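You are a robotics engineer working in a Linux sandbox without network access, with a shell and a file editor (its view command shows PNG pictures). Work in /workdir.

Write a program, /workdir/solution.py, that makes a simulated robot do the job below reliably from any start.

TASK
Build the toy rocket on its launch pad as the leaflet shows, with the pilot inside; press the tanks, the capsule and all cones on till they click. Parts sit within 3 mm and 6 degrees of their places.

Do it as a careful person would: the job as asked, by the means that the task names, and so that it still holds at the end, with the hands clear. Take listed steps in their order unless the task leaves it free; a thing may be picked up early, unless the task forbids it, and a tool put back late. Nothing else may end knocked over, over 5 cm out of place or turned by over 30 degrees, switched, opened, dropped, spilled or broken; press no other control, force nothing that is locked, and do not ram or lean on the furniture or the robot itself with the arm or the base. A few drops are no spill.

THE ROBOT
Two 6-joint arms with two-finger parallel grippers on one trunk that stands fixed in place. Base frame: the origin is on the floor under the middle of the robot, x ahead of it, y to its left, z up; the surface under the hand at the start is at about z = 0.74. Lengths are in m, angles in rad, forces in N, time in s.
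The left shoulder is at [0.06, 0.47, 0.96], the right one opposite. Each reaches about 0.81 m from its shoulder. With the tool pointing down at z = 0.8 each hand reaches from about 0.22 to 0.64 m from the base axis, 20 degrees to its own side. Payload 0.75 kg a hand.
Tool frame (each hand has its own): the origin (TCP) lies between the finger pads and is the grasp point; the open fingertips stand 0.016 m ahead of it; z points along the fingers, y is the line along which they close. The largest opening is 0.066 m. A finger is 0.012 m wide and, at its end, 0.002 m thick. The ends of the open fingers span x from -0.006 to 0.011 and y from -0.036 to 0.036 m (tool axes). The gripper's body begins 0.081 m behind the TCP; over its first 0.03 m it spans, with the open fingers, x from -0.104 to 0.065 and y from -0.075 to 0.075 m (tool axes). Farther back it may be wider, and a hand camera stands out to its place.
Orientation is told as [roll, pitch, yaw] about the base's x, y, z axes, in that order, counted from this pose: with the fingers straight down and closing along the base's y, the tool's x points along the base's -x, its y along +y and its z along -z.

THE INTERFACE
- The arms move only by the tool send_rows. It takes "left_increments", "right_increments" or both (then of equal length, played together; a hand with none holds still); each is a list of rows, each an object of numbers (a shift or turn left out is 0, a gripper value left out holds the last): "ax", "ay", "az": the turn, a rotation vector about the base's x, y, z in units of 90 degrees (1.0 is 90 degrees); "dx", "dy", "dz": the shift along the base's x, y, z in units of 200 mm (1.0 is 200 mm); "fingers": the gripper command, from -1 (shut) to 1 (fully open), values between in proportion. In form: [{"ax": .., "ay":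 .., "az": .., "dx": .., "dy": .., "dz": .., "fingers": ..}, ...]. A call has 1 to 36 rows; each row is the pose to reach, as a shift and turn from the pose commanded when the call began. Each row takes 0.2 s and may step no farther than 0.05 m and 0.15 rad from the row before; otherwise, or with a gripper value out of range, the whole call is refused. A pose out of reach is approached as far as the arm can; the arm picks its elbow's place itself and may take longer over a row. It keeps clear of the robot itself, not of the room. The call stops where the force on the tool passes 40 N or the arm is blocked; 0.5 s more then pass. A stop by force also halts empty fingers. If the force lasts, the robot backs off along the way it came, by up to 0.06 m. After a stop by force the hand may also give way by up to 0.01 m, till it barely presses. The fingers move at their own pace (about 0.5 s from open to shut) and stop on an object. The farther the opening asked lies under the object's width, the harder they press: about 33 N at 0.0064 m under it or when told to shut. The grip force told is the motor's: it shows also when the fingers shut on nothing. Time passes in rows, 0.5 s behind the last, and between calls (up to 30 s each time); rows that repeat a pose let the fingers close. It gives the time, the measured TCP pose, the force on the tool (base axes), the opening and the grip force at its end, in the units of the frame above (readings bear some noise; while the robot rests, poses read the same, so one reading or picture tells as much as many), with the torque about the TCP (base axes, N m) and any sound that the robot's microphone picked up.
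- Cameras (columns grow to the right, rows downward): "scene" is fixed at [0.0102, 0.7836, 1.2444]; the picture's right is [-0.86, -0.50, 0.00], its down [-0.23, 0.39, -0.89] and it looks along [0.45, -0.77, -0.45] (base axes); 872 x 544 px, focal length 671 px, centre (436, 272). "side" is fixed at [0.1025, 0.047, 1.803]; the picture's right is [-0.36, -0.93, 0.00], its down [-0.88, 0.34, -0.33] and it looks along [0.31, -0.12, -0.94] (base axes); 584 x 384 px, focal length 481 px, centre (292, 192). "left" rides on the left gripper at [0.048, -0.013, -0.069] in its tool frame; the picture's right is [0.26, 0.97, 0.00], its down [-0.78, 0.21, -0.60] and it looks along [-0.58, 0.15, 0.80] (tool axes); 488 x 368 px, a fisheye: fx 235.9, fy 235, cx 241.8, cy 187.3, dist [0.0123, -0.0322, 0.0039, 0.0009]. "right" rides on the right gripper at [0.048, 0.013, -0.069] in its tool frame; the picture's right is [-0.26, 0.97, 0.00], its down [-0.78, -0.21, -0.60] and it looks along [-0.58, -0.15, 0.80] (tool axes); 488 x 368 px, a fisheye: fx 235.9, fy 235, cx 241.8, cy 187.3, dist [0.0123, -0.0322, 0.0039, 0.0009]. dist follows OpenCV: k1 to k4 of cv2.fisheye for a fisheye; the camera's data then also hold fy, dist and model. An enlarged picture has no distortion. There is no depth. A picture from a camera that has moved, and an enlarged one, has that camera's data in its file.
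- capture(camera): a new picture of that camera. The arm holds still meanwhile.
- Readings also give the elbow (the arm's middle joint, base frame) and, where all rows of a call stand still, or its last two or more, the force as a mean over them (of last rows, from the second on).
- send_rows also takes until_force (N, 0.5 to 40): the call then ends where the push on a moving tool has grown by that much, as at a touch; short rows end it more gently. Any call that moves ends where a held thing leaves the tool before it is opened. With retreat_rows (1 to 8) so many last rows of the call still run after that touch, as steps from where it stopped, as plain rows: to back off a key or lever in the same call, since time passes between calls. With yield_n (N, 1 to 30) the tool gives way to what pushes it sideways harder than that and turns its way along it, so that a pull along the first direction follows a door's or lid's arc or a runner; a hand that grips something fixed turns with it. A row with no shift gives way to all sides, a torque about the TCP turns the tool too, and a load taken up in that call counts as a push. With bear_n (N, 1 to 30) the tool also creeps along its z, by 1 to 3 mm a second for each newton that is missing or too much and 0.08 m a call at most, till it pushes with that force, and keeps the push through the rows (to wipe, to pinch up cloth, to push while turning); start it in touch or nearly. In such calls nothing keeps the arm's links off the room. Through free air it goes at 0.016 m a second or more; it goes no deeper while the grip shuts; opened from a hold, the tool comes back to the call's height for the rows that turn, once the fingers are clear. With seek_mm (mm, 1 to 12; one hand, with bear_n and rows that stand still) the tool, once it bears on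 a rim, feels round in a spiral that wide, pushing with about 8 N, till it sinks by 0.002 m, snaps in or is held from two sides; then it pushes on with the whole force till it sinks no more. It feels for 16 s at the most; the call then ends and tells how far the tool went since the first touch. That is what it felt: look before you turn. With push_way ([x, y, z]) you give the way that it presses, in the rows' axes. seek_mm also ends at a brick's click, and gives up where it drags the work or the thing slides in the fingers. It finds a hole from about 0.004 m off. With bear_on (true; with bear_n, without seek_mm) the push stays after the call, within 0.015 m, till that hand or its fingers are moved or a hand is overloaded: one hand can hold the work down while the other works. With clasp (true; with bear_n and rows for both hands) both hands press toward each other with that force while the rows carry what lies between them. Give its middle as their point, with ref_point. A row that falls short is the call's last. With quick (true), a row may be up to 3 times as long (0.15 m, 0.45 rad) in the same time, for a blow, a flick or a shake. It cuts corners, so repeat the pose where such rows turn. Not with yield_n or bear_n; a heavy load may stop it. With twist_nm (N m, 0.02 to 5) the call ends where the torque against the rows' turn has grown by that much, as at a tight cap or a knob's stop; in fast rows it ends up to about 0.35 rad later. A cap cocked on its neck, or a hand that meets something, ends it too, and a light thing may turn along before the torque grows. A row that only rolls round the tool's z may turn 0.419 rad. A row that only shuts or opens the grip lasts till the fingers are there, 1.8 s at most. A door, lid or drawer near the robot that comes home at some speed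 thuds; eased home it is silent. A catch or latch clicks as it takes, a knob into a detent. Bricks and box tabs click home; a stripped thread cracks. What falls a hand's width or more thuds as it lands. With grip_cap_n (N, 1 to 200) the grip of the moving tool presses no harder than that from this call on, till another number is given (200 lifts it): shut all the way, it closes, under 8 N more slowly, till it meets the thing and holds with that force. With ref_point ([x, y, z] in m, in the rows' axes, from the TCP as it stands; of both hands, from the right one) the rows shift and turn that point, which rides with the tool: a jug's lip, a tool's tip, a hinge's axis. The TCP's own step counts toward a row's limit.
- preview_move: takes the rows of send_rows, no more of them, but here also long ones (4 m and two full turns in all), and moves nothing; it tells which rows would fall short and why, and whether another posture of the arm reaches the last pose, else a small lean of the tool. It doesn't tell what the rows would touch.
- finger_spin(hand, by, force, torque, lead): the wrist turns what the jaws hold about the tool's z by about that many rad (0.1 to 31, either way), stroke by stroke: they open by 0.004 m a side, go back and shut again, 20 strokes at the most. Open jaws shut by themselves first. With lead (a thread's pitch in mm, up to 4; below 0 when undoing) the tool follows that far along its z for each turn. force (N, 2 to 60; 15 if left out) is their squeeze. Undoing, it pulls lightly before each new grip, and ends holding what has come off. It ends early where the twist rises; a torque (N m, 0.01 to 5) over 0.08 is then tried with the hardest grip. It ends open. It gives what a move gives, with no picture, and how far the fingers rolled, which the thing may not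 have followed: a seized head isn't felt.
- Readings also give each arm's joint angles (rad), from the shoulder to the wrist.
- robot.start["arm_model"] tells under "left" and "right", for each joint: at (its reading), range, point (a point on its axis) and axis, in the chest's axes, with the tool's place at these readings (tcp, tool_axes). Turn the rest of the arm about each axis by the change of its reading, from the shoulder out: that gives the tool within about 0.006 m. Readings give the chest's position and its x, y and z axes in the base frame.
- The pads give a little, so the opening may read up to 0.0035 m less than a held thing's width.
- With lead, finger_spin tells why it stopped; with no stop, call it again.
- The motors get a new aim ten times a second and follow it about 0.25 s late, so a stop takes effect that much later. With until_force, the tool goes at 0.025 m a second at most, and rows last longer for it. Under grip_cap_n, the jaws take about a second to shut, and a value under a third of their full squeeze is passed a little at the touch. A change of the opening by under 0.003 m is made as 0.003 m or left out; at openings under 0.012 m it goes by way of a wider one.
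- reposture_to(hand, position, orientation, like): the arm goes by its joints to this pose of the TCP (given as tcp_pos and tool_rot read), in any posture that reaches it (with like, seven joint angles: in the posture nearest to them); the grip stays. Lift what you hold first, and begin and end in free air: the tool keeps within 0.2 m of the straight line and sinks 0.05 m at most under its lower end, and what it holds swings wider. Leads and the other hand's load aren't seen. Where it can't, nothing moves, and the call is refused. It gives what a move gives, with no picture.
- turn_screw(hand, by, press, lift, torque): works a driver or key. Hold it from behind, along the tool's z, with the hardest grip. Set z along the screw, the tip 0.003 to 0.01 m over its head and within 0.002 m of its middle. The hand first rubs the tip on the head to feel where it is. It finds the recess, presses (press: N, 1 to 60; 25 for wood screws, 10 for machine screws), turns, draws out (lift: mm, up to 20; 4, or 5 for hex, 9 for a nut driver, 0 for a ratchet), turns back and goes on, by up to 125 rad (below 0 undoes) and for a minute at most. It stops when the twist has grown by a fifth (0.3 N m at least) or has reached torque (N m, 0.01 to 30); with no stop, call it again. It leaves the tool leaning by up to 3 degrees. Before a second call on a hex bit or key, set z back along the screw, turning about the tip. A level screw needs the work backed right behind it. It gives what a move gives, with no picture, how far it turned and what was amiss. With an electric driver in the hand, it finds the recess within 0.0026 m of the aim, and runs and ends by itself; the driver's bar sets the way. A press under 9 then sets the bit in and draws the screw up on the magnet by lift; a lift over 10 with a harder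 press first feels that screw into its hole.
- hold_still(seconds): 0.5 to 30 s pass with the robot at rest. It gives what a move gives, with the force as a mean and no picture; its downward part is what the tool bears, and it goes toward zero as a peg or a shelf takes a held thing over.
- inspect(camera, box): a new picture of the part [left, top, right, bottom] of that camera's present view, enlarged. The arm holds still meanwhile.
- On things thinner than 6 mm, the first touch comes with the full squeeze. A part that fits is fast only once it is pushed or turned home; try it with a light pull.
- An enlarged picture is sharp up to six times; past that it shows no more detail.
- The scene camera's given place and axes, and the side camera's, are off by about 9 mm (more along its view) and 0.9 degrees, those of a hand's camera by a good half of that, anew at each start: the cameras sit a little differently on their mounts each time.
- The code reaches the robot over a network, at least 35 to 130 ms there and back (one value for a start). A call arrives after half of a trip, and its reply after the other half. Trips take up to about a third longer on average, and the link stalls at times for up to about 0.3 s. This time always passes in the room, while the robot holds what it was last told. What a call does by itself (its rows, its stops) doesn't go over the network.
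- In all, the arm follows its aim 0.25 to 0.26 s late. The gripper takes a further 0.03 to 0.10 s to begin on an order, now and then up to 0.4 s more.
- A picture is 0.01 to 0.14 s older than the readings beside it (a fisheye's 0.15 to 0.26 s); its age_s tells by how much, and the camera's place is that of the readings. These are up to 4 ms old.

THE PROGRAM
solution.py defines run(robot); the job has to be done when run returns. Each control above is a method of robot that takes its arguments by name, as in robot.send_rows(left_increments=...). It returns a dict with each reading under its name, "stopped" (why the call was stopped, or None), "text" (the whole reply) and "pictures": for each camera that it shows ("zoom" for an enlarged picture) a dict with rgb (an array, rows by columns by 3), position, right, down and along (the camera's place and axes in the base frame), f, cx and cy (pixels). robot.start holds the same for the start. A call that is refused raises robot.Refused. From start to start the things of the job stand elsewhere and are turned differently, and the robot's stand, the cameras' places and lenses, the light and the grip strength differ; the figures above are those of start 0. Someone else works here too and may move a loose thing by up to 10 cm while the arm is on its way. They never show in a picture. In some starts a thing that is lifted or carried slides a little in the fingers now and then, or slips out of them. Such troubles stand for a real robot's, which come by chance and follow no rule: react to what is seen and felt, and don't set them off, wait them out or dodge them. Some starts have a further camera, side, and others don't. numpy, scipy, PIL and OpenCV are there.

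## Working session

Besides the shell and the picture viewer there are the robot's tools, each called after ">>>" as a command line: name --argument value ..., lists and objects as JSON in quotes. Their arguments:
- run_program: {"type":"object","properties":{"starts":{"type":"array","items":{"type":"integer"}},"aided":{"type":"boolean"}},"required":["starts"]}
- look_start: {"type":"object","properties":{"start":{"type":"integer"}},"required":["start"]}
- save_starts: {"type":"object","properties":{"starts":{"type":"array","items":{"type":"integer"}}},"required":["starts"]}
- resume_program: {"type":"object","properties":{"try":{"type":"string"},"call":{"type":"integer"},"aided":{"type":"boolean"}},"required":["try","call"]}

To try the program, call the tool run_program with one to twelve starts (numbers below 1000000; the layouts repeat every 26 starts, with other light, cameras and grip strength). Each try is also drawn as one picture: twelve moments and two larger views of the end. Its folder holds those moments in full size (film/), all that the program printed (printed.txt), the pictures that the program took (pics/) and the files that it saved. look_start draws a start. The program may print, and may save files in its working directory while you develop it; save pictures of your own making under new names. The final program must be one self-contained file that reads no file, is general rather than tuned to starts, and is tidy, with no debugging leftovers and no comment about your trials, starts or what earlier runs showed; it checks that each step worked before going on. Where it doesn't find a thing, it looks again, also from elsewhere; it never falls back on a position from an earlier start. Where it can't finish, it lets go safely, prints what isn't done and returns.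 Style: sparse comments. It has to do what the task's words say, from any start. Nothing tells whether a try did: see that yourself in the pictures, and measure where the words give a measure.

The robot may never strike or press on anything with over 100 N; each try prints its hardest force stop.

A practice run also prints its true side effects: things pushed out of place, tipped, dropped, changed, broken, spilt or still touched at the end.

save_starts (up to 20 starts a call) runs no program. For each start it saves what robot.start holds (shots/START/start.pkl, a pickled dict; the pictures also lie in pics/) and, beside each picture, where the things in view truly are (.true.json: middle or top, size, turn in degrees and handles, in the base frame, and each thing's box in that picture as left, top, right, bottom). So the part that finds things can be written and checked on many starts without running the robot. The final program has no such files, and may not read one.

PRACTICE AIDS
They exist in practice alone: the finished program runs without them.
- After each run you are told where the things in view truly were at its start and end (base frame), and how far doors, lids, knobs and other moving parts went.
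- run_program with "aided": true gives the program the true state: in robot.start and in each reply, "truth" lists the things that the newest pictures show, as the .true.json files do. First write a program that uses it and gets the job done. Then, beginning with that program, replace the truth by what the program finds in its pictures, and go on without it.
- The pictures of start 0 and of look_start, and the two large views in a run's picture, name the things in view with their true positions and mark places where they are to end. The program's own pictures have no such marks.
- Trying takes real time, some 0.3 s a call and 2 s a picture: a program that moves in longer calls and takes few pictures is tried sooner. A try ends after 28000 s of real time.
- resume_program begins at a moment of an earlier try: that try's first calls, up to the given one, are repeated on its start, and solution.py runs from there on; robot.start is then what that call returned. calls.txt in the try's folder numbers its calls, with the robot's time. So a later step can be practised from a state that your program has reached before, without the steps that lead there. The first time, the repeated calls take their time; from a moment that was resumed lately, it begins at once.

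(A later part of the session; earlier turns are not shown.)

```bash
cd /workdir; cat src/a_geom.py src/b_shapes.py src/c_models.py
```

```text
import itertools

import cv2
import numpy as np
from scipy.optimize import least_squares
from scipy.spatial import ConvexHull
from scipy.spatial.transform import Rotation

MM = 0.001
UP = np.array([0.0, 0.0, 1.0])
DEG = np.pi / 180


def rot(v):
    return cv2.Rodrigues(np.asarray(v, float).reshape(3, 1))[0]


def rvec(R):
    return Rotation.from_matrix(R).as_rotvec()


def pose(R=None, p=(0, 0, 0)):
    T = np.eye(4)
    if R is not None:
        T[:3, :3] = R
    T[:3, 3] = p
    return T


def upright(p, yaw=0.0):
    return pose(rot([0, 0, yaw]), p)


def spun(yaw):
    return upright((0, 0, 0), yaw)


def raised(T, height):
    """T moved along its own z."""
    return T @ pose(None, height * UP)


def inv(T):
    return pose(T[:3, :3].T, -T[:3, :3].T @ T[:3, 3])


def apply(T, P):
    return np.asarray(P, float) @ T[:3, :3].T + T[:3, 3]


def shifted(T, d):
    return pose(T[:3, :3], T[:3, 3] + d)


def nudged(T, x):
    """T moved by x[:3] and turned by x[3:] about its own origin, in the outer frame's axes."""
    return pose(rot(x[3:]) @ T[:3, :3], T[:3, 3] + x[:3])


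def turned(T, turn, point):
    """T turned by an outer rotation vector about a point of its own."""
    return pose(rot(turn) @ T[:3, :3], apply(T, point)) @ pose(None, -np.asarray(point))


def gap(A, B):
    """The nudge that takes B to A."""
    return np.r_[A[:3, 3] - B[:3, 3], rvec(A[:3, :3] @ B[:3, :3].T)]


def norm(v):
    return float(np.linalg.norm(v))


def unit(v):
    v = np.asarray(v, float)
    return v / (np.linalg.norm(v, axis=-1, keepdims=True) + 1e-12)


def ortho(M):
    u, _, v = np.linalg.svd(M)
    return u @ v


def wrap(a, period=2 * np.pi):
    return (a + period / 2) % period - period / 2


def heading(v):
    return float(np.arctan2(v[1], v[0]))


def level(a):
    return np.array([np.cos(a), np.sin(a), 0.0])


def swing(a, b):
    """The least turn that takes direction a to direction b."""
    c = np.cross(a, b)
    return rot(unit(c) * np.arctan2(norm(c), np.dot(a, b)))


def lean(T):
    return float(np.arccos(np.clip(T[2, 2], -1, 1)))


def cross_matrix(v):
    return np.array([[0, -v[2], v[1]], [v[2], 0, -v[0]], [-v[1], v[0], 0]])


# ---------------------------------------------------------------- solids (given in mm)

NOTHING, YELLOW, ORANGE, RED, BLUE, GREEN, WHITE, GREY, BLACK, WOOD, FINGER = range(11)


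def along_lines(A, B, step):
    """Evenly spaced points on the lines from A to B, with their directions."""
    if not len(A):
        return np.zeros((0, 3)), np.zeros((0, 3))
    n = np.maximum(1, np.round(np.linalg.norm(B - A, axis=1) / step)).astype(int)
    i = np.repeat(np.arange(len(A)), n)
    s = (np.arange(n.sum()) - np.repeat(np.cumsum(n) - n, n) + 0.5) / n[i]
    return A[i] + (B - A)[i] * s[:, None], unit(B - A)[i]


class Lathe:
    """A turned solid. Each (r, z, colour) starts a band; the outline runs up the outside."""

    def __init__(self, outline, at=(0, 0)):
        self.at = np.array([at[0], at[1], 0]) * MM
        rz = np.array([p[:2] for p in outline], float) * MM
        self.a, self.b = rz[:-1], rz[1:]
        self.colour = np.array([p[2] for p in outline[:-1]])
        d = unit(self.b - self.a)
        self.normal = np.c_[d[:, 1], -d[:, 0]]
        sharp = ((d[:-1] * d[1:]).sum(1) < np.cos(24 * DEG)) | (self.colour[:-1] != self.colour[1:])
        rims = np.r_[True, sharp, True] & (rz[:, 0] > 0.3 * MM)
        self.rims = rz[rims]
        self.corners = np.array([[r * np.cos(a), r * np.sin(a), z] for r, z in rz
                                 for a in np.arange(12) * np.pi / 6]) + self.at

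    def cast(self, eye, rays):
        o = eye - self.at
        (r0, z0), (r1, z1) = self.a.T, self.b.T
        dx, dy, dz = rays.T[:, :, None]
        flat = np.abs(z1 - z0) < 1e-7
        k = (r1 - r0) / np.where(flat, 1, z1 - z0)
        ro = r0 + k * (o[2] - z0)
        A = dx * dx + dy * dy - (k * dz) ** 2
        B = o[0] * dx + o[1] * dy - ro * k * dz
        C = o[0] ** 2 + o[1] ** 2 - ro ** 2
        with np.errstate(all="ignore"):
            t = (-B - np.sign(z1 - z0) * np.sqrt(B * B - A * C)) / A
            z = o[2] + t * dz
            good = (z - z0) * (z - z1) <= 0
            t = np.where(flat, (z0 - o[2]) / dz, t)
            r = np.hypot(o[0] + t * dx, o[1] + t * dy)
            good = np.where(flat, (r - r0) * (r - r1) <= 0, good) & (t > 0)
        t = np.where(good, t, np.inf)
        return t.min(1), self.colour[t.argmin(1)]

    def edges(self, eye, step):
        o = eye - self.at
        P, D = [], []
        for r, z in self.rims:
            n = max(8, int(round(2 * np.pi * r / step)))
            a = (np.arange(n) + 0.5) * 2 * np.pi / n
            P.append(np.c_[r * np.cos(a), r * np.sin(a), np.full(n, z)])
            D.append(np.c_[-np.sin(a), np.cos(a), np.zeros(n)])
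        nr, nz = self.normal.T
        with np.errstate(all="ignore"):
            c = (nr * self.a[:, 0] + nz * (self.a[:, 1] - o[2])) / (nr * np.hypot(o[0], o[1]))
        grazed = (nr > 0.05) & (np.abs(c) < 1)
        for side in (-1, 1):
            a = heading(o) + side * np.arccos(c[grazed])
            A, B = (np.c_[e[grazed, 0] * np.cos(a), e[grazed, 0] * np.sin(a), e[grazed, 1]]
                    for e in (self.a, self.b))
            p, d = along_lines(A, B, step)
            P.append(p)
            D.append(d)
        return np.vstack(P) + self.at, np.vstack(D)


class Hull:
    """A convex solid."""

    def __init__(self, points, colour):
        self.corners = np.array(points, float) * MM
        self.colour = colour
        hull = ConvexHull(self.corners)
        eq = hull.equations
        self.planes = eq[np.unique(eq.round(6) + 0.0, axis=0, return_index=True)[1]]
        lines = sorted((tuple(sorted(np.delete(hull.simplices[i], k))), i, j)
                       for i, near in enumerate(hull.neighbors) for k, j in enumerate(near)
                       if i < j and eq[i, :3] @ eq[j, :3] < 0.9999)
        self.lines = np.array([l[0] for l in lines])
        self.faces = eq[[l[1:] for l in lines], :]

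    def cast(self, eye, rays):
        rate = rays @ self.planes[:, :3].T
        with np.errstate(all="ignore"):
            t = -(self.planes[:, :3] @ eye + self.planes[:, 3]) / rate
        near = np.where(rate < 0, t, -np.inf).max(1)
        far = np.where(rate >= 0, t, np.inf).min(1)
        return np.where((near < far) & (far > 0), np.maximum(near, 1e-4), np.inf), np.full(len(rays), self.colour)

    def edges(self, eye, step):
        front = self.faces[..., :3] @ eye + self.faces[..., 3] > 0
        sharp = (self.faces[:, 0, :3] * self.faces[:, 1, :3]).sum(1) < np.cos(24 * DEG)
        lines = self.lines[(front[:, 0] != front[:, 1]) | (front[:, 0] & sharp)]
        return along_lines(self.corners[lines[:, 0]], self.corners[lines[:, 1]], step)


class Plate:
    """Closed outlines (outer and holes) drawn out from z0 to z1."""

    def __init__(self, loops, z0, z1, colour):
        loops = [np.array(l, float) * MM for l in loops]
        self.a = np.vstack(loops)
        self.b = np.vstack([np.roll(l, -1, 0) for l in loops])
        self.before = np.vstack([np.roll(l, 1, 0) for l in loops])
        self.z = np.array([z0, z1]) * MM
        self.colour = colour
        self.corners = np.vstack([np.c_[self.a, np.full(len(self.a), z)] for z in self.z])

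    def cast(self, eye, rays):
        e, w = self.b - self.a, self.a - eye[:2]
        dx, dy, dz = rays.T[:, :, None]
        with np.errstate(all="ignore"):
            det = dx * e[:, 1] - dy * e[:, 0]
            t = (w[:, 0] * e[:, 1] - w[:, 1] * e[:, 0]) / det
            s = (w[:, 0] * dy - w[:, 1] * dx) / det
            crossed = (s >= 0) & (s < 1)
            z = eye[2] + t * dz
            wall = np.where(crossed & (t > 0) & (z >= self.z[0]) & (z <= self.z[1]), t, np.inf).min(1)
            cap = (self.z[int(eye[2] > self.z.mean())] - eye[2]) / dz
        inside = ((crossed & (t > cap)).sum(1) % 2 == 1) & (cap[:, 0] > 0)
        return np.minimum(wall, np.where(inside, cap[:, 0], np.inf)), np.full(len(rays), self.colour)

    def edges(self, eye, step):
        u, v, w = unit(self.a - self.before), unit(self.b - self.a), self.a - eye[:2]
        grazed = (u[:, 0] * w[:, 1] - u[:, 1] * w[:, 0]) * (v[:, 0] * w[:, 1] - v[:, 1] * w[:, 0]) < 0
        posts = self.a[grazed | ((u * v).sum(1) < np.cos(35 * DEG))]

        def at(P, z):
            return np.c_[P, np.full(len(P), z)]

        z0, z1 = self.z
        return along_lines(np.vstack([at(self.a, z0), at(self.a, z1), at(posts, z0)]),
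                           np.vstack([at(self.b, z0), at(self.b, z1), at(posts, z1)]), step)


class Placed:
    """A whole shape at a pose, as one solid of a larger shape."""

    def __init__(self, shape, T):
        self.shape, self.T, self.back = shape, T, inv(T)
        self.corners = apply(T, shape.corners)

    def cast(self, eye, rays):
        return self.shape.cast(apply(self.back, eye), rays @ self.T[:3, :3])

    def edges(self, eye, step):
        P, D = self.shape.edges(apply(self.back, eye), step)
        return apply(self.T, P), D @ self.T[:3, :3].T


class Shape:
    def __init__(self, *solids):
        self.solids = solids
        self.balls = []
        for s in solids:
            middle = (s.corners.min(0) + s.corners.max(0)) / 2
            self.balls.append((middle, 1.05 * np.linalg.norm(s.corners - middle, axis=1).max()))
        corners = np.vstack([s.corners for s in solids])
        self.corners = corners[ConvexHull(corners).vertices]
        self.middle = (corners.min(0) + corners.max(0)) / 2
        self.radius = np.linalg.norm(corners - self.middle, axis=1).max()

    def cast(self, eye, rays):
        """Distance and colour of the first hit along each unit ray."""
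        depth, colour = np.full(len(rays), np.inf), np.zeros(len(rays), int)
        for solid, (middle, radius) in zip(self.solids, self.balls):
            to = middle - eye
            i = np.flatnonzero(to @ to - (rays @ to) ** 2 < radius ** 2)
            if len(i):
                t, c = solid.cast(eye, rays[i])
                nearer = t < depth[i]
                depth[i[nearer]], colour[i[nearer]] = t[nearer], c[nearer]
        return depth, colour

    def edges(self, eye, step):
        P, D = zip(*(s.edges(eye, step) for s in self.solids))
        return np.vstack(P), np.vstack(D)



# ---------------------------------------------------------------- the kit and the gripper

def stud(r, z0, z1, colour, bevel=1.5):
    return [(r, z0, colour), (r, z1 - bevel, colour), (r - bevel, z1, colour), (0, z1, colour)]


def square(half, z):
    return [(x * half, y * half, z) for x in (-1, 1) for y in (-1, 1)]


def arc(r, a0, a1, n, x=0.0):
    return [(x + r * np.cos(a), r * np.sin(a)) for a in np.linspace(a0, a1, n)]


def ogive(r, top, tip):
    curve = [(tip + (r - tip) * (1 - 0.48 * s - 0.52 * s ** 3.1), 10 + (top - 10) * s, RED)
             for s in np.linspace(0, 1, 8)]
    return Shape(Lathe([(0, 0, RED), (r, 0, RED), *curve, (0, top, RED)]))


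def slotted_drum():
    a = np.arcsin(2.35 / 26)
    slot = [(21.4, -2.35), (21.4, -4.7), (16.5, -4.7), (16.5, 4.7), (21.4, 4.7), (21.4, 2.35)]
    quarter = np.array(slot + arc(26, a, np.pi / 2 - a, 9))
    return np.vstack([quarter @ rot([0, 0, (k + 0.5) * np.pi / 2])[:2, :2].T for k in range(4)])


def yoke_outline():
    half = arc(13, -np.pi / 2, np.pi / 2, 11, 41) + arc(26, np.pi / 6, 5 * np.pi / 6, 14)
    holes = [arc(r, 0, 2 * np.pi, n, x)[:-1] for r, n, x in ((11.5, 21, 0), (6.6, 15, -41), (6.6, 15, 41))]
    return [half + [(-x, -y) for x, y in half], *holes]


def slab(outline, half, colour):
    return Hull([(x, y, z) for x, z in outline for y in (-half, half)], colour)


SHAPES = {
    "pad": Shape(Hull([(x, y, z) for x, y in arc(80, np.pi / 6, 11 * np.pi / 6, 6) for z in (6, 16)], YELLOW),
                 Lathe([(11, 16, GREY), (11, 36, GREY), (0, 36, GREY)]),
                 Hull(square(8, 36) + square(8, 54) + square(6.5, 57), GREY),
                 *[Lathe(stud(5, 16, 30, GREY), (x, 0)) for x in (-41, 41)]),
    "bell": Shape(Lathe([(12.5, 0, BLACK), (22, 0, BLACK), (17, 11, BLACK), (17, 20, BLACK), (12.5, 20, BLACK),
                         (12.5, 0, BLACK)])),
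    "tail": Shape(Plate([slotted_drum()], 0, 44, WHITE), Lathe(stud(11, 44, 54, WHITE))),
    "fin": Shape(Hull([(x, y, z) for x in (0, 4) for y in (-4.4, 4.4) for z in (24.5, 62)]
                      + [(x, y, 22) for x in (1.2, 2.8) for y in (-2.4, 2.4)], RED),
                 slab([(3.5, 27), (3.5, 62), (10, 62), (10, 27)], 2, RED),
                 slab([(9.99, 62), (43, 24), (43, 0), (33, 0), (9.99, 27)], 2, RED)),
    "fuel": Shape(Lathe([(0, 0, ORANGE), (26, 0, ORANGE), (26, 40, ORANGE), *stud(11, 40, 56, ORANGE)])),
    "booster": Shape(Lathe([(0, 0, WHITE), (13, 0, WHITE), (13, 10, BLACK), (13, 16, WHITE), (13, 84, RED),
                            (13, 96, WHITE), (13, 104, WHITE), *stud(6, 104, 119, WHITE)])),
    "yoke": Shape(Plate(yoke_outline(), 0, 6, BLACK)),
    "cone": ogive(13, 30.5, 1.4),
    "oxygen": Shape(Lathe([(0, 0, WHITE), (26, 0, WHITE), (26, 12, BLUE), (26, 20, WHITE), (26, 32, WHITE),
                           *stud(11, 32, 42, WHITE)])),
    "adapter": Shape(Lathe([(0, 0, BLACK), (26, 0, BLACK), (26, 11, BLACK), (19, 20, BLACK),
                            *stud(11, 20, 30, BLACK)])),
    "capsule": Shape(Lathe([(0, 0, BLUE), (19, 0, BLUE), (19, 15, WHITE), (19, 21, BLUE), (19, 26, BLUE),
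                            (12, 26, BLUE), (12, 34, BLUE), (11, 35, BLUE), (9, 35, BLUE), (9, 13, BLUE),
                            (0, 13, BLUE)])),
    "pilot": Shape(Lathe([(0, 0, GREEN), (7.4, 0, GREEN), (7.4, 17, GREEN), (4, 21, GREEN), (7.4, 24, YELLOW),
                          (7.4, 28, GREEN), (3.9, 32, GREEN), (0, 32, GREEN)])),
    "nose": ogive(19, 43, 1.7),
}


def fingers(width):
    """The two fingers in the tool's frame at this opening."""
    solids = []
    for side in (-1, 1):
        def solid(outline):
            return Hull([(x, side * (width / MM / 2 + y), z) for x, z in outline
                         for y in (-0.33 + 0.094 * (16 - z), min(0.18 + 0.428 * (16 - z), 25))], FINGER)

        solids += [solid([(-2, 16), (8.8, 16), (20.6, -42), (23.5, -56), (-26.2, -56), (-21.5, -42)]),
                   solid([(20, -40), (27, -45), (27, -51), (8, -58)]),
                   solid([(-12.6, -56.5), (23.8, -56.5), (23.8, -81), (-12.6, -81)])]
    return Shape(*solids)
```

```bash
cd /workdir; cat src/d_vision.py src/e_arm.py
```

```text
# ---------------------------------------------------------------- pictures and model fitting

def ramp(x, lo, hi):
    return np.clip((x - lo) / (hi - lo), 0, 1)


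def colour_maps(rgb):
    """For each colour of the kit, how well each pixel agrees with it (0 to 1)."""
    top, low = rgb.max(2), rgb.min(2)
    sat = (top - low) / (top + 10)
    hue = cv2.cvtColor(rgb, cv2.COLOR_RGB2HSV)[..., 0]

    def tint(middle, half, soft, least):
        return ramp(np.abs(wrap(hue - middle, 360)), half + soft, half) * ramp(sat, least - 0.15, least)

    pale = ramp(sat, 0.42, 0.25)
    black = np.maximum(ramp(top, 45, 25), ramp(top, 130, 60) * pale)
    return np.stack([np.ones_like(top), tint(50, 9, 6, 0.35), tint(18, 8, 6, 0.62), tint(0, 10, 7, 0.5),
                     tint(225, 20, 15, 0.42), tint(135, 30, 15, 0.42), pale * ramp(top, 35, 70),
                     pale * ramp(top, 235, 200), black, tint(30, 8, 7, 0.35) * ramp(sat, 0.85, 0.7), black], 2)


class View:
    """A picture with its lens. Poses handed to it are in the camera's frame."""

    def __init__(self, picture, gain=1.0):
        self.picture = picture
        self.rgb = cv2.GaussianBlur(picture["rgb"].astype(np.float32), (0, 0), 0.7) * np.float32(gain)
        self.size = np.array(self.rgb.shape[1::-1])
        self.f = np.array([picture["f"], picture.get("fy", picture["f"])])
        self.centre = np.array([picture["cx"], picture["cy"]]) - 0.5
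        self.dist = picture.get("dist")
        self.colours = colour_maps(self.rgb).astype(np.float32)
        self.told = pose(ortho(np.array([picture[k] for k in ("right", "down", "along")]).T), picture["position"])

    def bend(self, t):
        return t * np.polyval(np.r_[self.dist[::-1], 1], t * t)

    def project(self, P):
        if self.dist is None:
            return P[:, :2] / np.maximum(P[:, 2:], 1e-4) * self.f + self.centre
        r = np.hypot(P[:, 0], P[:, 1]) + 1e-12
        return P[:, :2] * (self.bend(np.minimum(np.arctan2(r, P[:, 2]), 1.6)) / r)[:, None] * self.f + self.centre

    def rays(self, uv):
        xy = (np.asarray(uv, float) - self.centre) / self.f
        if self.dist is None:
            return unit(np.c_[xy, np.ones(len(xy))])
        r = np.linalg.norm(xy, axis=1) + 1e-12
        table = np.linspace(0, 1.6, 400)
        t = np.interp(r, self.bend(table), table)
        return np.c_[xy * (np.sin(t) / r)[:, None], np.cos(t)]

    def inside(self, uv, margin=0):
        good = ((uv >= margin) & (uv <= self.size - 1 - margin)).all(-1)
        if self.dist is not None:
            good &= np.linalg.norm(uv - self.centre, axis=-1) < 1.02 * self.f[0] - margin
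        return good

    def sample(self, uv):
        uv = uv.astype(np.float32)
        return cv2.remap(self.rgb, uv[..., 0], uv[..., 1], cv2.INTER_LINEAR, borderMode=cv2.BORDER_REPLICATE)

    def agrees(self, uv, colour):
        u, v = np.moveaxis(np.clip(np.round(uv), 0, self.size - 1).astype(int), -1, 0)
        return self.colours[v, u, colour]


def cast(bodies, rays):
    """Distance, colour and number of the first of the (shape, pose) bodies on each ray."""
    depth, colour, which = np.full(len(rays), np.inf), np.zeros(len(rays), int), np.full(len(rays), -1)
    for k, (shape, T) in enumerate(bodies):
        t, c = shape.cast(-T[:3, 3] @ T[:3, :3], rays @ T[:3, :3])
        nearer = t < depth
        depth[nearer], colour[nearer], which[nearer] = t[nearer], c[nearer], k
    return depth, colour, which


class Outline:
    """The edge points of a body that a view should show, with the colours on their two sides."""

    def __init__(self, view, shape, T, others=(), pixels=7.0):
        self.view = view
        middle = apply(T, shape.middle)
        near = view.project(np.array([middle, middle + norm(middle) * 0.01 * unit(np.cross(middle, [0, 1, 0.1]))]))
        self.scale = max(norm(near[1] - near[0]), 0.5) / (norm(middle) * 0.01)
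        self.step = max(pixels / self.scale, shape.radius / 70)
        P, D = shape.edges(-T[:3, 3] @ T[:3, :3], self.step)
        X = apply(T, P)
        uv = view.project(X)
        tangent = view.project(X + 1e-5 * D @ T[:3, :3].T) - uv
        i = np.flatnonzero(view.inside(uv, 4) & (X[:, 2] > 0.005)
                           & (np.linalg.norm(tangent, axis=1) > 0.25e-5 * self.scale))
        normal = unit(tangent[i])[:, ::-1] * [1, -1]
        rays = view.rays(np.vstack([uv[i] + s * normal for s in (-0.3, 0.3, -2.5, 2.5)]))
        depth, colour, which = (a.reshape(4, -1) for a in cast([(shape, T), *others], rays))
        behind = depth[:2] - np.linalg.norm(X[i], axis=1)
        slack = 0.25 * MM + 1.2 / self.scale
        seen = behind.max(0) > -slack
        self.rim = (which[0] == 0) != (which[1] == 0)
        seen &= ~((colour[2:] == FINGER).any(0) & (colour[2:] == BLACK).any(0))
        self.index = i[seen]
        self.points, self.uv, self.normal = P[self.index], uv[self.index], normal[seen]
        self.sides, self.rim = colour[2:, seen], self.rim[seen]
        self.strong = (self.sides[0] != self.sides[1])
        self.weight = np.where(self.strong, 1.0, 0.4)

    def scan(self, reach):
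        """For each point and each whole offset along its normal: edge strength and likeness."""
        view = self.view
        s = np.arange(-reach - 3, reach + 4)
        uv = self.uv[:, None] + s[None, :, None] * self.normal[:, None]
        across = 1.5 * (self.normal[:, ::-1] * [1, -1])[:, None]
        rgb = (view.sample(uv - across) + view.sample(uv) + view.sample(uv + across)) / 3
        slope = np.linalg.norm(rgb[:, 2:] - rgb[:, :-2], axis=2)
        contrast = (slope / (rgb[:, 1:-1].mean(2) + 40))[:, 2:-2]
        fits = view.agrees(uv[:, :-6], self.sides[0][:, None]) * view.agrees(uv[:, 6:], self.sides[1][:, None])
        likeness = contrast ** 2 / (contrast ** 2 + 0.12 ** 2) * (0.1 + 0.9 * fits) * view.inside(uv[:, 3:-3], 1)
        return slope[:, 1:-1], likeness

    def candidates(self, reach):
        """The sub-pixel offsets of the edges near each point, with their likeness."""
        slope, likeness = self.scan(reach)
        a, b, c = slope[:, :-2], slope[:, 1:-1], slope[:, 2:]
        peak = (b > a) & (b >= c)
        offset = np.arange(-reach, reach + 1) + np.where(peak, 0.5 * (a - c) / np.minimum(a - 2 * b + c, -1e-6), 0)
        return offset, likeness * peak * (b / (b.max(1, keepdims=True) + 1e-6)) ** 0.3

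    def offsets(self, T):
        """How far the points have moved along their normals at pose T, and the rates of that."""
        X = apply(T, self.points)
        uv = self.view.project(X)
        rate = np.stack([((self.view.project(X + 1e-6 * e) - uv) * self.normal).sum(1) for e in np.eye(3)], 1) * 1e6
        return ((uv - self.uv) * self.normal).sum(1), np.c_[rate, np.cross(X - T[:3, 3], rate)]


def blend(offset, likeness, moved, sigma):
    """The likely edge offset from each point and how much to trust it."""
    d = offset - moved[:, None]
    w = likeness * np.exp(-0.5 * (d / sigma) ** 2)
    total = w.sum(1)
    return (w * d).sum(1) / (total + 1e-9), total / (total + 0.15)


def spread(T, shift, tilt, spin, axis=None):
    """The stiffness of a belief in pose T: its uncertainty in place, across its axis and about it."""
    axis = T[:3, 2] if axis is None else axis
    K = np.zeros((6, 6))
    K[:3, :3] = np.eye(3) / shift ** 2
    K[3:, 3:] = np.eye(3) / tilt ** 2 + np.outer(axis, axis) * (spin ** -2 - tilt ** -2)
    return K


class Fit:
    """A body's pose refined against its edges in views (view, frame to camera, other bodies)."""

    def __init__(self, shape, T, views, belief, stiffness, reaches=(16, 8, 4, 3)):
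        self.info = stiffness
        for reach in reaches:
            sets = []
            for view, C, others in views:
                line = Outline(view, shape, C @ T, [(s, C @ P) for s, P in others], 7.0 if reach > 4 else 5.0)
                if len(line.points) >= 5:
                    sets.append((line, C, *line.candidates(reach)))
            for sigma in np.geomspace(reach * 0.5, max(0.7, reach * 0.15), 5):
                H, g = stiffness.copy(), stiffness @ gap(belief, T)
                for line, C, offset, likeness in sets:
                    moved, J = line.offsets(C @ T)
                    J = np.c_[J[:, :3] @ C[:3, :3], J[:, 3:] @ C[:3, :3]]
                    error, trust = blend(offset, likeness, moved, sigma)
                    w = trust * line.weight / (1.5 * sigma) ** 2
                    H += J.T @ (J * w[:, None])
                    g += J.T @ (w * error)
                T = nudged(T, np.linalg.solve(H, g))
                self.info = H
        self.T = T
        self.points = np.vstack([np.zeros((0, 3))] + [s[0].points for s in sets])
        self.weight = np.concatenate([[]] + [s[0].weight for s in sets])
        self.trust = np.concatenate([[]] + [blend(offset, likeness, line.offsets(C @ T)[0], 1.0)[1]
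                                            for line, C, offset, likeness in sets])
        self.count, self.score = self.weight.sum(), self.share(self.weight > 0)

    def share(self, chosen):
        """How well the chosen edge points are borne out by the pictures."""
        return float(self.weight[chosen] @ self.trust[chosen] / max(self.weight[chosen].sum(), 10))


def best_shifts(view, shape, T, others, reach, count=1):
    """The turns of the line of sight, within reach (rad), at which a body best fits the picture."""
    line = Outline(view, shape, T, others)
    if line.strong.sum() < 8:
        return []
    middle = apply(T, shape.middle)
    pixels = reach * norm(middle) * line.scale
    size = shape.radius * line.scale
    cell = max(1.0, min(size / 25, 6.0), pixels / 45)
    small = cv2.resize(view.rgb, None, fx=1 / cell, fy=1 / cell, interpolation=cv2.INTER_AREA)
    tints = np.dstack([cv2.resize(view.colours[..., k], small.shape[1::-1], interpolation=cv2.INTER_AREA)
                       for k in range(view.colours.shape[2])])
    n = int(np.ceil(pixels / cell))
    m = n + 5
    small = np.pad(small, ((m, m), (m, m), (0, 0)), "edge")
    tints = np.pad(tints, ((m, m), (m, m), (0, 0)), constant_values=0.5)
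    total = np.zeros((2 * n + 1, 2 * n + 1), np.float32)
    chosen = np.flatnonzero(line.strong)
    for i in chosen[::len(chosen) // 150 + 1]:
        ends = np.round((line.uv[i] + 0.5) / cell - 0.5 + np.outer([-1.6, 1.6], line.normal[i])).astype(int) + m
        a, b = (np.s_[v - n:v + n + 1, u - n:u + n + 1] for u, v in ends)
        contrast = np.linalg.norm(small[a] - small[b], axis=2) / ((small[a] + small[b]).mean(2) / 2 + 40)
        fits = tints[a][..., line.sides[0, i]] * tints[b][..., line.sides[1, i]]
        total += contrast / (contrast + 0.25) * (0.1 + 0.9 * fits)
    y, x = np.mgrid[-n:n + 1, -n:n + 1]
    total = cv2.GaussianBlur(total, (0, 0), 0.8) * (1 - 0.15 * (x * x + y * y) / n ** 2)
    found = []
    for _ in range(count):
        v, u = np.unravel_index(total.argmax(), total.shape)
        uv = view.project(middle[None]) + cell * np.array([u - n, v - n])
        found.append(swing(unit(middle), view.rays(uv)[0]))
        total[np.hypot(x + n - u, y + n - v) < max(3, 0.2 * size / cell)] = 0
    return found



# ---------------------------------------------------------------- the arms

TABLE = 0.74
OPEN = 0.066
FLAW_SIZE = np.r_[[0.04] * 6, [0.006] * 3, [0.007] * 3, [0.01] * 7]
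STIFFNESS = np.array([250, 255, 250, 35, 100, 8])
FINGERTIP = np.array([0.003, 0.0, 0.012])
USUAL_FLAWS = np.r_[np.zeros(12), 0.0, 0.02, 0.01, -0.015, -0.008, 0.0, 0.005]


class Trouble(Exception):
    """A step did not go as planned and may be tried again."""


def about_z(a):
    c, s = np.cos(a), np.sin(a)
    return np.array([[c, -s, 0], [s, c, 0], [0, 0, 1]])


def about_y(a):
    c, s = np.cos(a), np.sin(a)
    return np.array([[c, 0, s], [0, 1, 0], [-s, 0, c]])


def pointing(p, tilt, yaw):
    """The tool at p, its fingers swung out from straight down by tilt, toward yaw."""
    return pose(about_z(yaw) @ about_y(np.pi - tilt), p)


class Chain:
    """The nominal kinematics of an arm: shoulder, elbow and a spherical wrist."""

    def __init__(self, start, side):
        model = start["arm_model"][side]
        point = np.array(model["point"])
        self.shoulder = point[1] + np.round(start["chest position"], 2)
        upper = point[3] - point[1]
        self.upper, self.fore, self.hand = norm(upper), norm(point[5] - point[3]), norm(model["tcp"] - point[5])
        self.crook = np.arctan2(upper @ np.cross(model["axis"][1], UP), upper[2]) - model["at"][1]
        self.limits = np.delete(model["range"], 2, 0)
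        self.stretch = 0.98 * (self.upper + self.fore)

    def forward(self, q):
        base = about_z(q[0])
        fore = base @ about_y(q[1] + q[2])
        R = fore @ about_z(q[3]) @ about_y(q[4]) @ about_z(q[5])
        elbow = self.shoulder + self.upper * (base @ about_y(q[1] + self.crook))[:, 2]
        return pose(R, elbow + self.fore * fore[:, 2] + self.hand * R[:, 2])

    def inverse(self, T):
        """The joints for pose T; a wrist out of reach is drawn in toward the shoulder."""
        w = T[:3, 3] - self.hand * T[:3, 2] - self.shoulder
        out = min(np.hypot(w[0], w[1]), np.sqrt(max(self.stretch ** 2 - w[2] ** 2, 0.01)))
        d, pitch = np.hypot(out, w[2]), np.arctan2(out, w[2])
        a, b = (np.arccos(np.clip((u * u + d * d - v * v) / (2 * u * d), -1, 1))
                for u, v in ((self.upper, self.fore), (self.fore, self.upper)))
        M = (about_z(heading(w)) @ about_y(pitch + b)).T @ T[:3, :3]
        return np.array([heading(w), pitch - a - self.crook, a + b + self.crook, np.arctan2(M[1, 2], M[0, 2]),
                         np.arccos(np.clip(M[2, 2], -1, 1)), np.arctan2(M[2, 1], -M[2, 0])])

    def axes(self, q):
        """The joints' axes and a point on each."""
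        base = about_z(q[0])
        fore = base @ about_y(q[1] + q[2])
        roll = fore @ about_z(q[3])
        elbow = self.shoulder + self.upper * (base @ about_y(q[1] + self.crook))[:, 2]
        wrist = elbow + self.fore * fore[:, 2]
        return (np.array([UP, base[:, 1], base[:, 1], fore[:, 2], roll[:, 1], (roll @ about_y(q[4]))[:, 2]]),
                np.array([self.shoulder, self.shoulder, elbow, wrist, wrist, wrist]))

    def bent(self, q, flaws):
        """How far the true joints lie from their readings: offsets and sag under gravity."""
        axes = self.axes(q)[0]
        x, y, _ = axes[5]
        hand = axes @ [-y, x, 0]
        upper, fore, k = np.sin(q[1] + self.crook), np.sin(q[1] + q[2]), flaws[12:]
        return flaws[:6] + [0, k[0] * upper + k[1] * fore + k[2] * hand[1], k[3] * fore + k[4] * hand[2],
                            k[5] * hand[3], k[6] * hand[4], 0]


class Arm:
    """One arm with its camera. Poses are true ones, as far as the calibration (flaws, tip) knows."""

    def __init__(self, robot, side):
        self.robot, self.side, self.sign = robot, side, 1 if side == "left" else -1
        self.chain = Chain(robot.start, side)
        self.flaws, self.tip, self.gain = USUAL_FLAWS.copy(), np.zeros(3), 1.0
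        self.read(robot.start)
        self.aim, self.lag = self.q, np.array([-0.0055, -0.007, -0.004, -0.003, -0.002, -0.006])
        self.settled, self.last_lag = np.zeros(6), self.lag
        self.lens = View(robot.start["pictures"][side])
        self.mount = inv(self.chain.forward(self.q)) @ self.lens.told
        self.seen_tip = apply(inv(self.mount), FINGERTIP)

    def read(self, reply):
        R = Rotation.from_euler("xyz", reply[self.side + "_tool_rot"]).as_matrix() @ about_y(np.pi)
        self.q = self.chain.inverse(pose(R, reply[self.side + "_tcp_pos"]))
        self.width = reply[self.side + "_width"]
        self.force = np.array(reply[self.side + "_ft_force"])
        self.reply = reply

    def tool(self, q=None):
        q = self.q if q is None else q
        return self.chain.forward(q + self.chain.bent(q, self.flaws)) @ pose(None, self.tip)

    def camera(self, q, flaws=None):
        flaws = self.flaws if flaws is None else flaws
        return self.chain.forward(q + self.chain.bent(q, flaws)) @ nudged(self.mount, flaws[6:12])

    def tip_offset(self, flaws):
        return apply(nudged(self.mount, flaws[6:12]), self.seen_tip) - FINGERTIP

    def joints(self, T):
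        true = self.chain.inverse(T @ pose(None, -self.tip))
        return true - self.chain.bent(true - self.chain.bent(true, self.flaws), self.flaws)

    def play(self, qs, width=None, **options):
        """Commands these joint readings one after the other, in as many rows as it takes."""
        steps = [self.aim]
        for q in qs:
            last = steps[-1]
            d = gap(self.chain.forward(q), self.chain.forward(last))
            n = int(max(norm(d[:3]) / 0.04, norm(d[3:]) / 0.13, np.abs(q - last).max() / 0.2)) + 1
            steps += [last + (q - last) * (i + 1) / n for i in range(n)]
        for first in range(1, len(steps), 36):
            origin, part = self.chain.forward(self.aim), steps[first:first + 36]
            moves = [gap(self.chain.forward(q), origin) / np.repeat([0.2, np.pi / 2], 3) for q in part]
            rows = [dict(zip(("dx", "dy", "dz", "ax", "ay", "az"), map(float, m))) for m in moves]
            if width is not None:
                rows[0]["fingers"] = float(np.clip(2 * width / OPEN - 1, -1, 1))
            self.read(self.robot.send_rows(**{self.side + "_increments": rows}, **options))
            self.aim = part[-1]
            if self.reply["stopped"]:
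                self.aim = self.q
                raise Trouble(f"the {self.side} arm {self.reply['stopped']}")
            if norm(gap(self.chain.forward(self.aim), self.chain.forward(self.q))[:3]) > 0.06:
                raise Trouble(f"the {self.side} arm does not get there")

    def reset(self, q):
        """Goes to q by an absolute command, so that the commanded pose is known again."""
        T = self.chain.forward(q)
        angles = Rotation.from_matrix(T[:3, :3] @ about_y(np.pi)).as_euler("xyz")
        self.read(self.robot.reposture_to(hand=self.side, position=T[:3, 3].tolist(), orientation=angles.tolist()))
        self.aim = q

    def route(self, poses):
        """Joints along straight lines through these poses; the wrist turns as its joints would."""
        qs = [self.aim]
        for T in poses:
            a, b = qs[-1], self.joints(T)
            p = self.tool(a)[:3, 3]
            d = gap(self.tool(b), self.tool(a))
            n = int(max(norm(d[:3]) / 0.033, norm(d[3:]) / 0.11, np.abs(b - a).max() / 0.11)) + 1
            for s in np.arange(1, n) / n:
                between = a + s * (b - a)
                q = self.joints(pose(self.tool(between)[:3, :3], p + s * d[:3]))
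                qs.append(q if np.abs(q - between).max() < 0.6 else between)
            qs += [b, b]
        return qs[1:]

    def move(self, *poses, width=None):
        self.play(self.route(poses), width)

    def grip(self, width):
        self.play([self.aim], width)

    def run_up(self, q, side=1):
        """A posture above q from which every joint comes down to q against its friction."""
        high = q + [0.014 * side, -0.042, -0.03, 0, 0, 0]
        wrist = self.chain.axes(high)[1][5]
        R = self.chain.forward(q)[:3, :3]
        d = self.chain.inverse(pose(R, wrist + self.chain.hand * R[:, 2]))[3:] - q[3:]
        down = self.chain.inverse(shifted(self.chain.forward(q), -0.01 * UP))[3:] - q[3:]
        way = np.where(np.abs(down) > 0.002, -np.sign(down), np.where(d < 0, -1, 1))
        return np.r_[high[:3], q[3:] + way * np.maximum(way * d, 0.018)]

    def settle(self, T, via=(), side=1, width=None):
        """Comes down to T in the way that repeats best, allowing for the lag seen before."""
        q = self.joints(T)
        up = self.run_up(q, side) - q
        way = np.r_[side, 1, 1, np.sign(up[3:])]
        again = np.abs(q - self.settled).max() < 0.08
        lag = self.last_lag if again else self.lag
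        aim = q + lag * way
        lead = self.route([*via, self.tool(aim + up)])
        self.play(lead + [aim + s * up for s in (0.65, 0.35, 0.12, 0, 0)], width)
        seen = (aim - self.q) * way
        self.lag = self.lag + 0.2 * np.clip(seen - self.lag, -0.006, 0.006)
        self.settled, self.last_lag = q, lag + 0.8 * np.clip(seen - lag, -0.008, 0.008)

    def creep(self, shift, rows=3):
        """Goes on from the commanded pose by a short straight way."""
        T = self.tool(self.aim)
        self.play([self.joints(shifted(T, shift * min(k / rows, 1))) for k in range(1, rows + 2)])

    def sink(self, shift):
        """Creeps on in short steps and ends early where something holds the hand back."""
        start, steps = self.tool()[:3, 3], int(norm(shift) / 0.007) + 1
        for k in range(1, steps + 1):
            self.creep(shift / steps, 2)
            if (start + shift * k / steps - self.tool()[:3, 3]) @ unit(shift) > 0.004:
                break

    def push(self, q, point, force):
        """From the command q, which brings a held part into touch, bears on it at a point with this force."""
        axes, pivots = self.chain.axes(q)
        aim = q + np.cross(axes, point - pivots) @ force / STIFFNESS
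        self.play([(self.aim + aim) / 2, aim, aim])

    def look(self, points=None, margin=10):
        """A picture, enlarged on these points if any are given. It carries the camera's pose."""
        picture = None
        if points is not None:
            uv = self.lens.project(apply(inv(self.camera(self.q)), points))
            low, high = np.maximum(uv.min(0) - margin, 0), np.minimum(uv.max(0) + margin, self.lens.size)
            if (high - low).min() > 16 and (high - low).max() < 400:
                box = [int(v) for v in (*low, *high)]
                picture = self.robot.inspect(camera=self.side, box=box)["pictures"]["zoom"]
        view = View(picture or self.robot.capture(camera=self.side)["pictures"][self.side], self.gain)
        view.q = self.chain.inverse(view.told @ inv(self.mount))
        view.arm, view.width = self, self.width
        return self.placed(view)

    def placed(self, view):
        view.pose = self.camera(view.q)
        view.C = inv(view.pose)
        view.hand = (fingers(view.width), self.tool(view.q))
        return view


class Landmark:
    """The pad at one resting place, with the fits of it that the arms' cameras gave."""

    def __init__(self, T):
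        self.T = upright([T[0, 3], T[1, 3], TABLE], heading(T[:3, 0]))
        self.sightings = []

    def add(self, view, found):
        R = np.kron(np.eye(2), view.C[:3, :3])
        doubt = 4 * np.linalg.inv(R @ found.info @ R.T) + np.diag(np.repeat([0.4 * MM, 0.2 * DEG], 3) ** 2)
        self.sightings.append((view.arm, view.q, view.C @ found.T, np.linalg.cholesky(np.linalg.inv(doubt)).T))

    def misses(self):
        return [norm(gap(arm.camera(q) @ seen, self.T)[:3]) for arm, q, seen, _ in self.sightings]


def calibrate(arms, marks):
    """Fits the arms' flaws and the landmarks' places to all sightings."""
    n = len(USUAL_FLAWS) * len(arms)

    def unpack(x):
        return dict(zip(arms, x[:n].reshape(len(arms), -1))), [upright([a, b, x[n]], c) for a, b, c in
                                                               x[n + 1:].reshape(-1, 3)]

    def misfit(x):
        flaws, places = unpack(x)
        errors = [[(x[n] - TABLE) / (2 * MM)]]
        for arm in arms:
            errors += [(flaws[arm] - USUAL_FLAWS) / FLAW_SIZE, arm.tip_offset(flaws[arm]) / (1.2 * MM)]
        for mark, T in zip(marks, places):
            for arm, q, seen, weight in mark.sightings:
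                e = weight @ gap(inv(arm.camera(q, flaws[arm])) @ T, seen)
                errors.append(e / (1 + e @ e / 40) ** 0.35)
        return np.concatenate(errors)

    x = np.concatenate([arm.flaws for arm in arms] + [[TABLE]] + [[*m.T[:2, 3], heading(m.T[:3, 0])] for m in marks])
    flaws, places = unpack(least_squares(misfit, x, x_scale=0.01, max_nfev=15, ftol=1e-3).x)
    for arm in arms:
        arm.flaws, arm.tip = flaws[arm], arm.tip_offset(flaws[arm])
    for mark, T in zip(marks, places):
        mark.T = T
```

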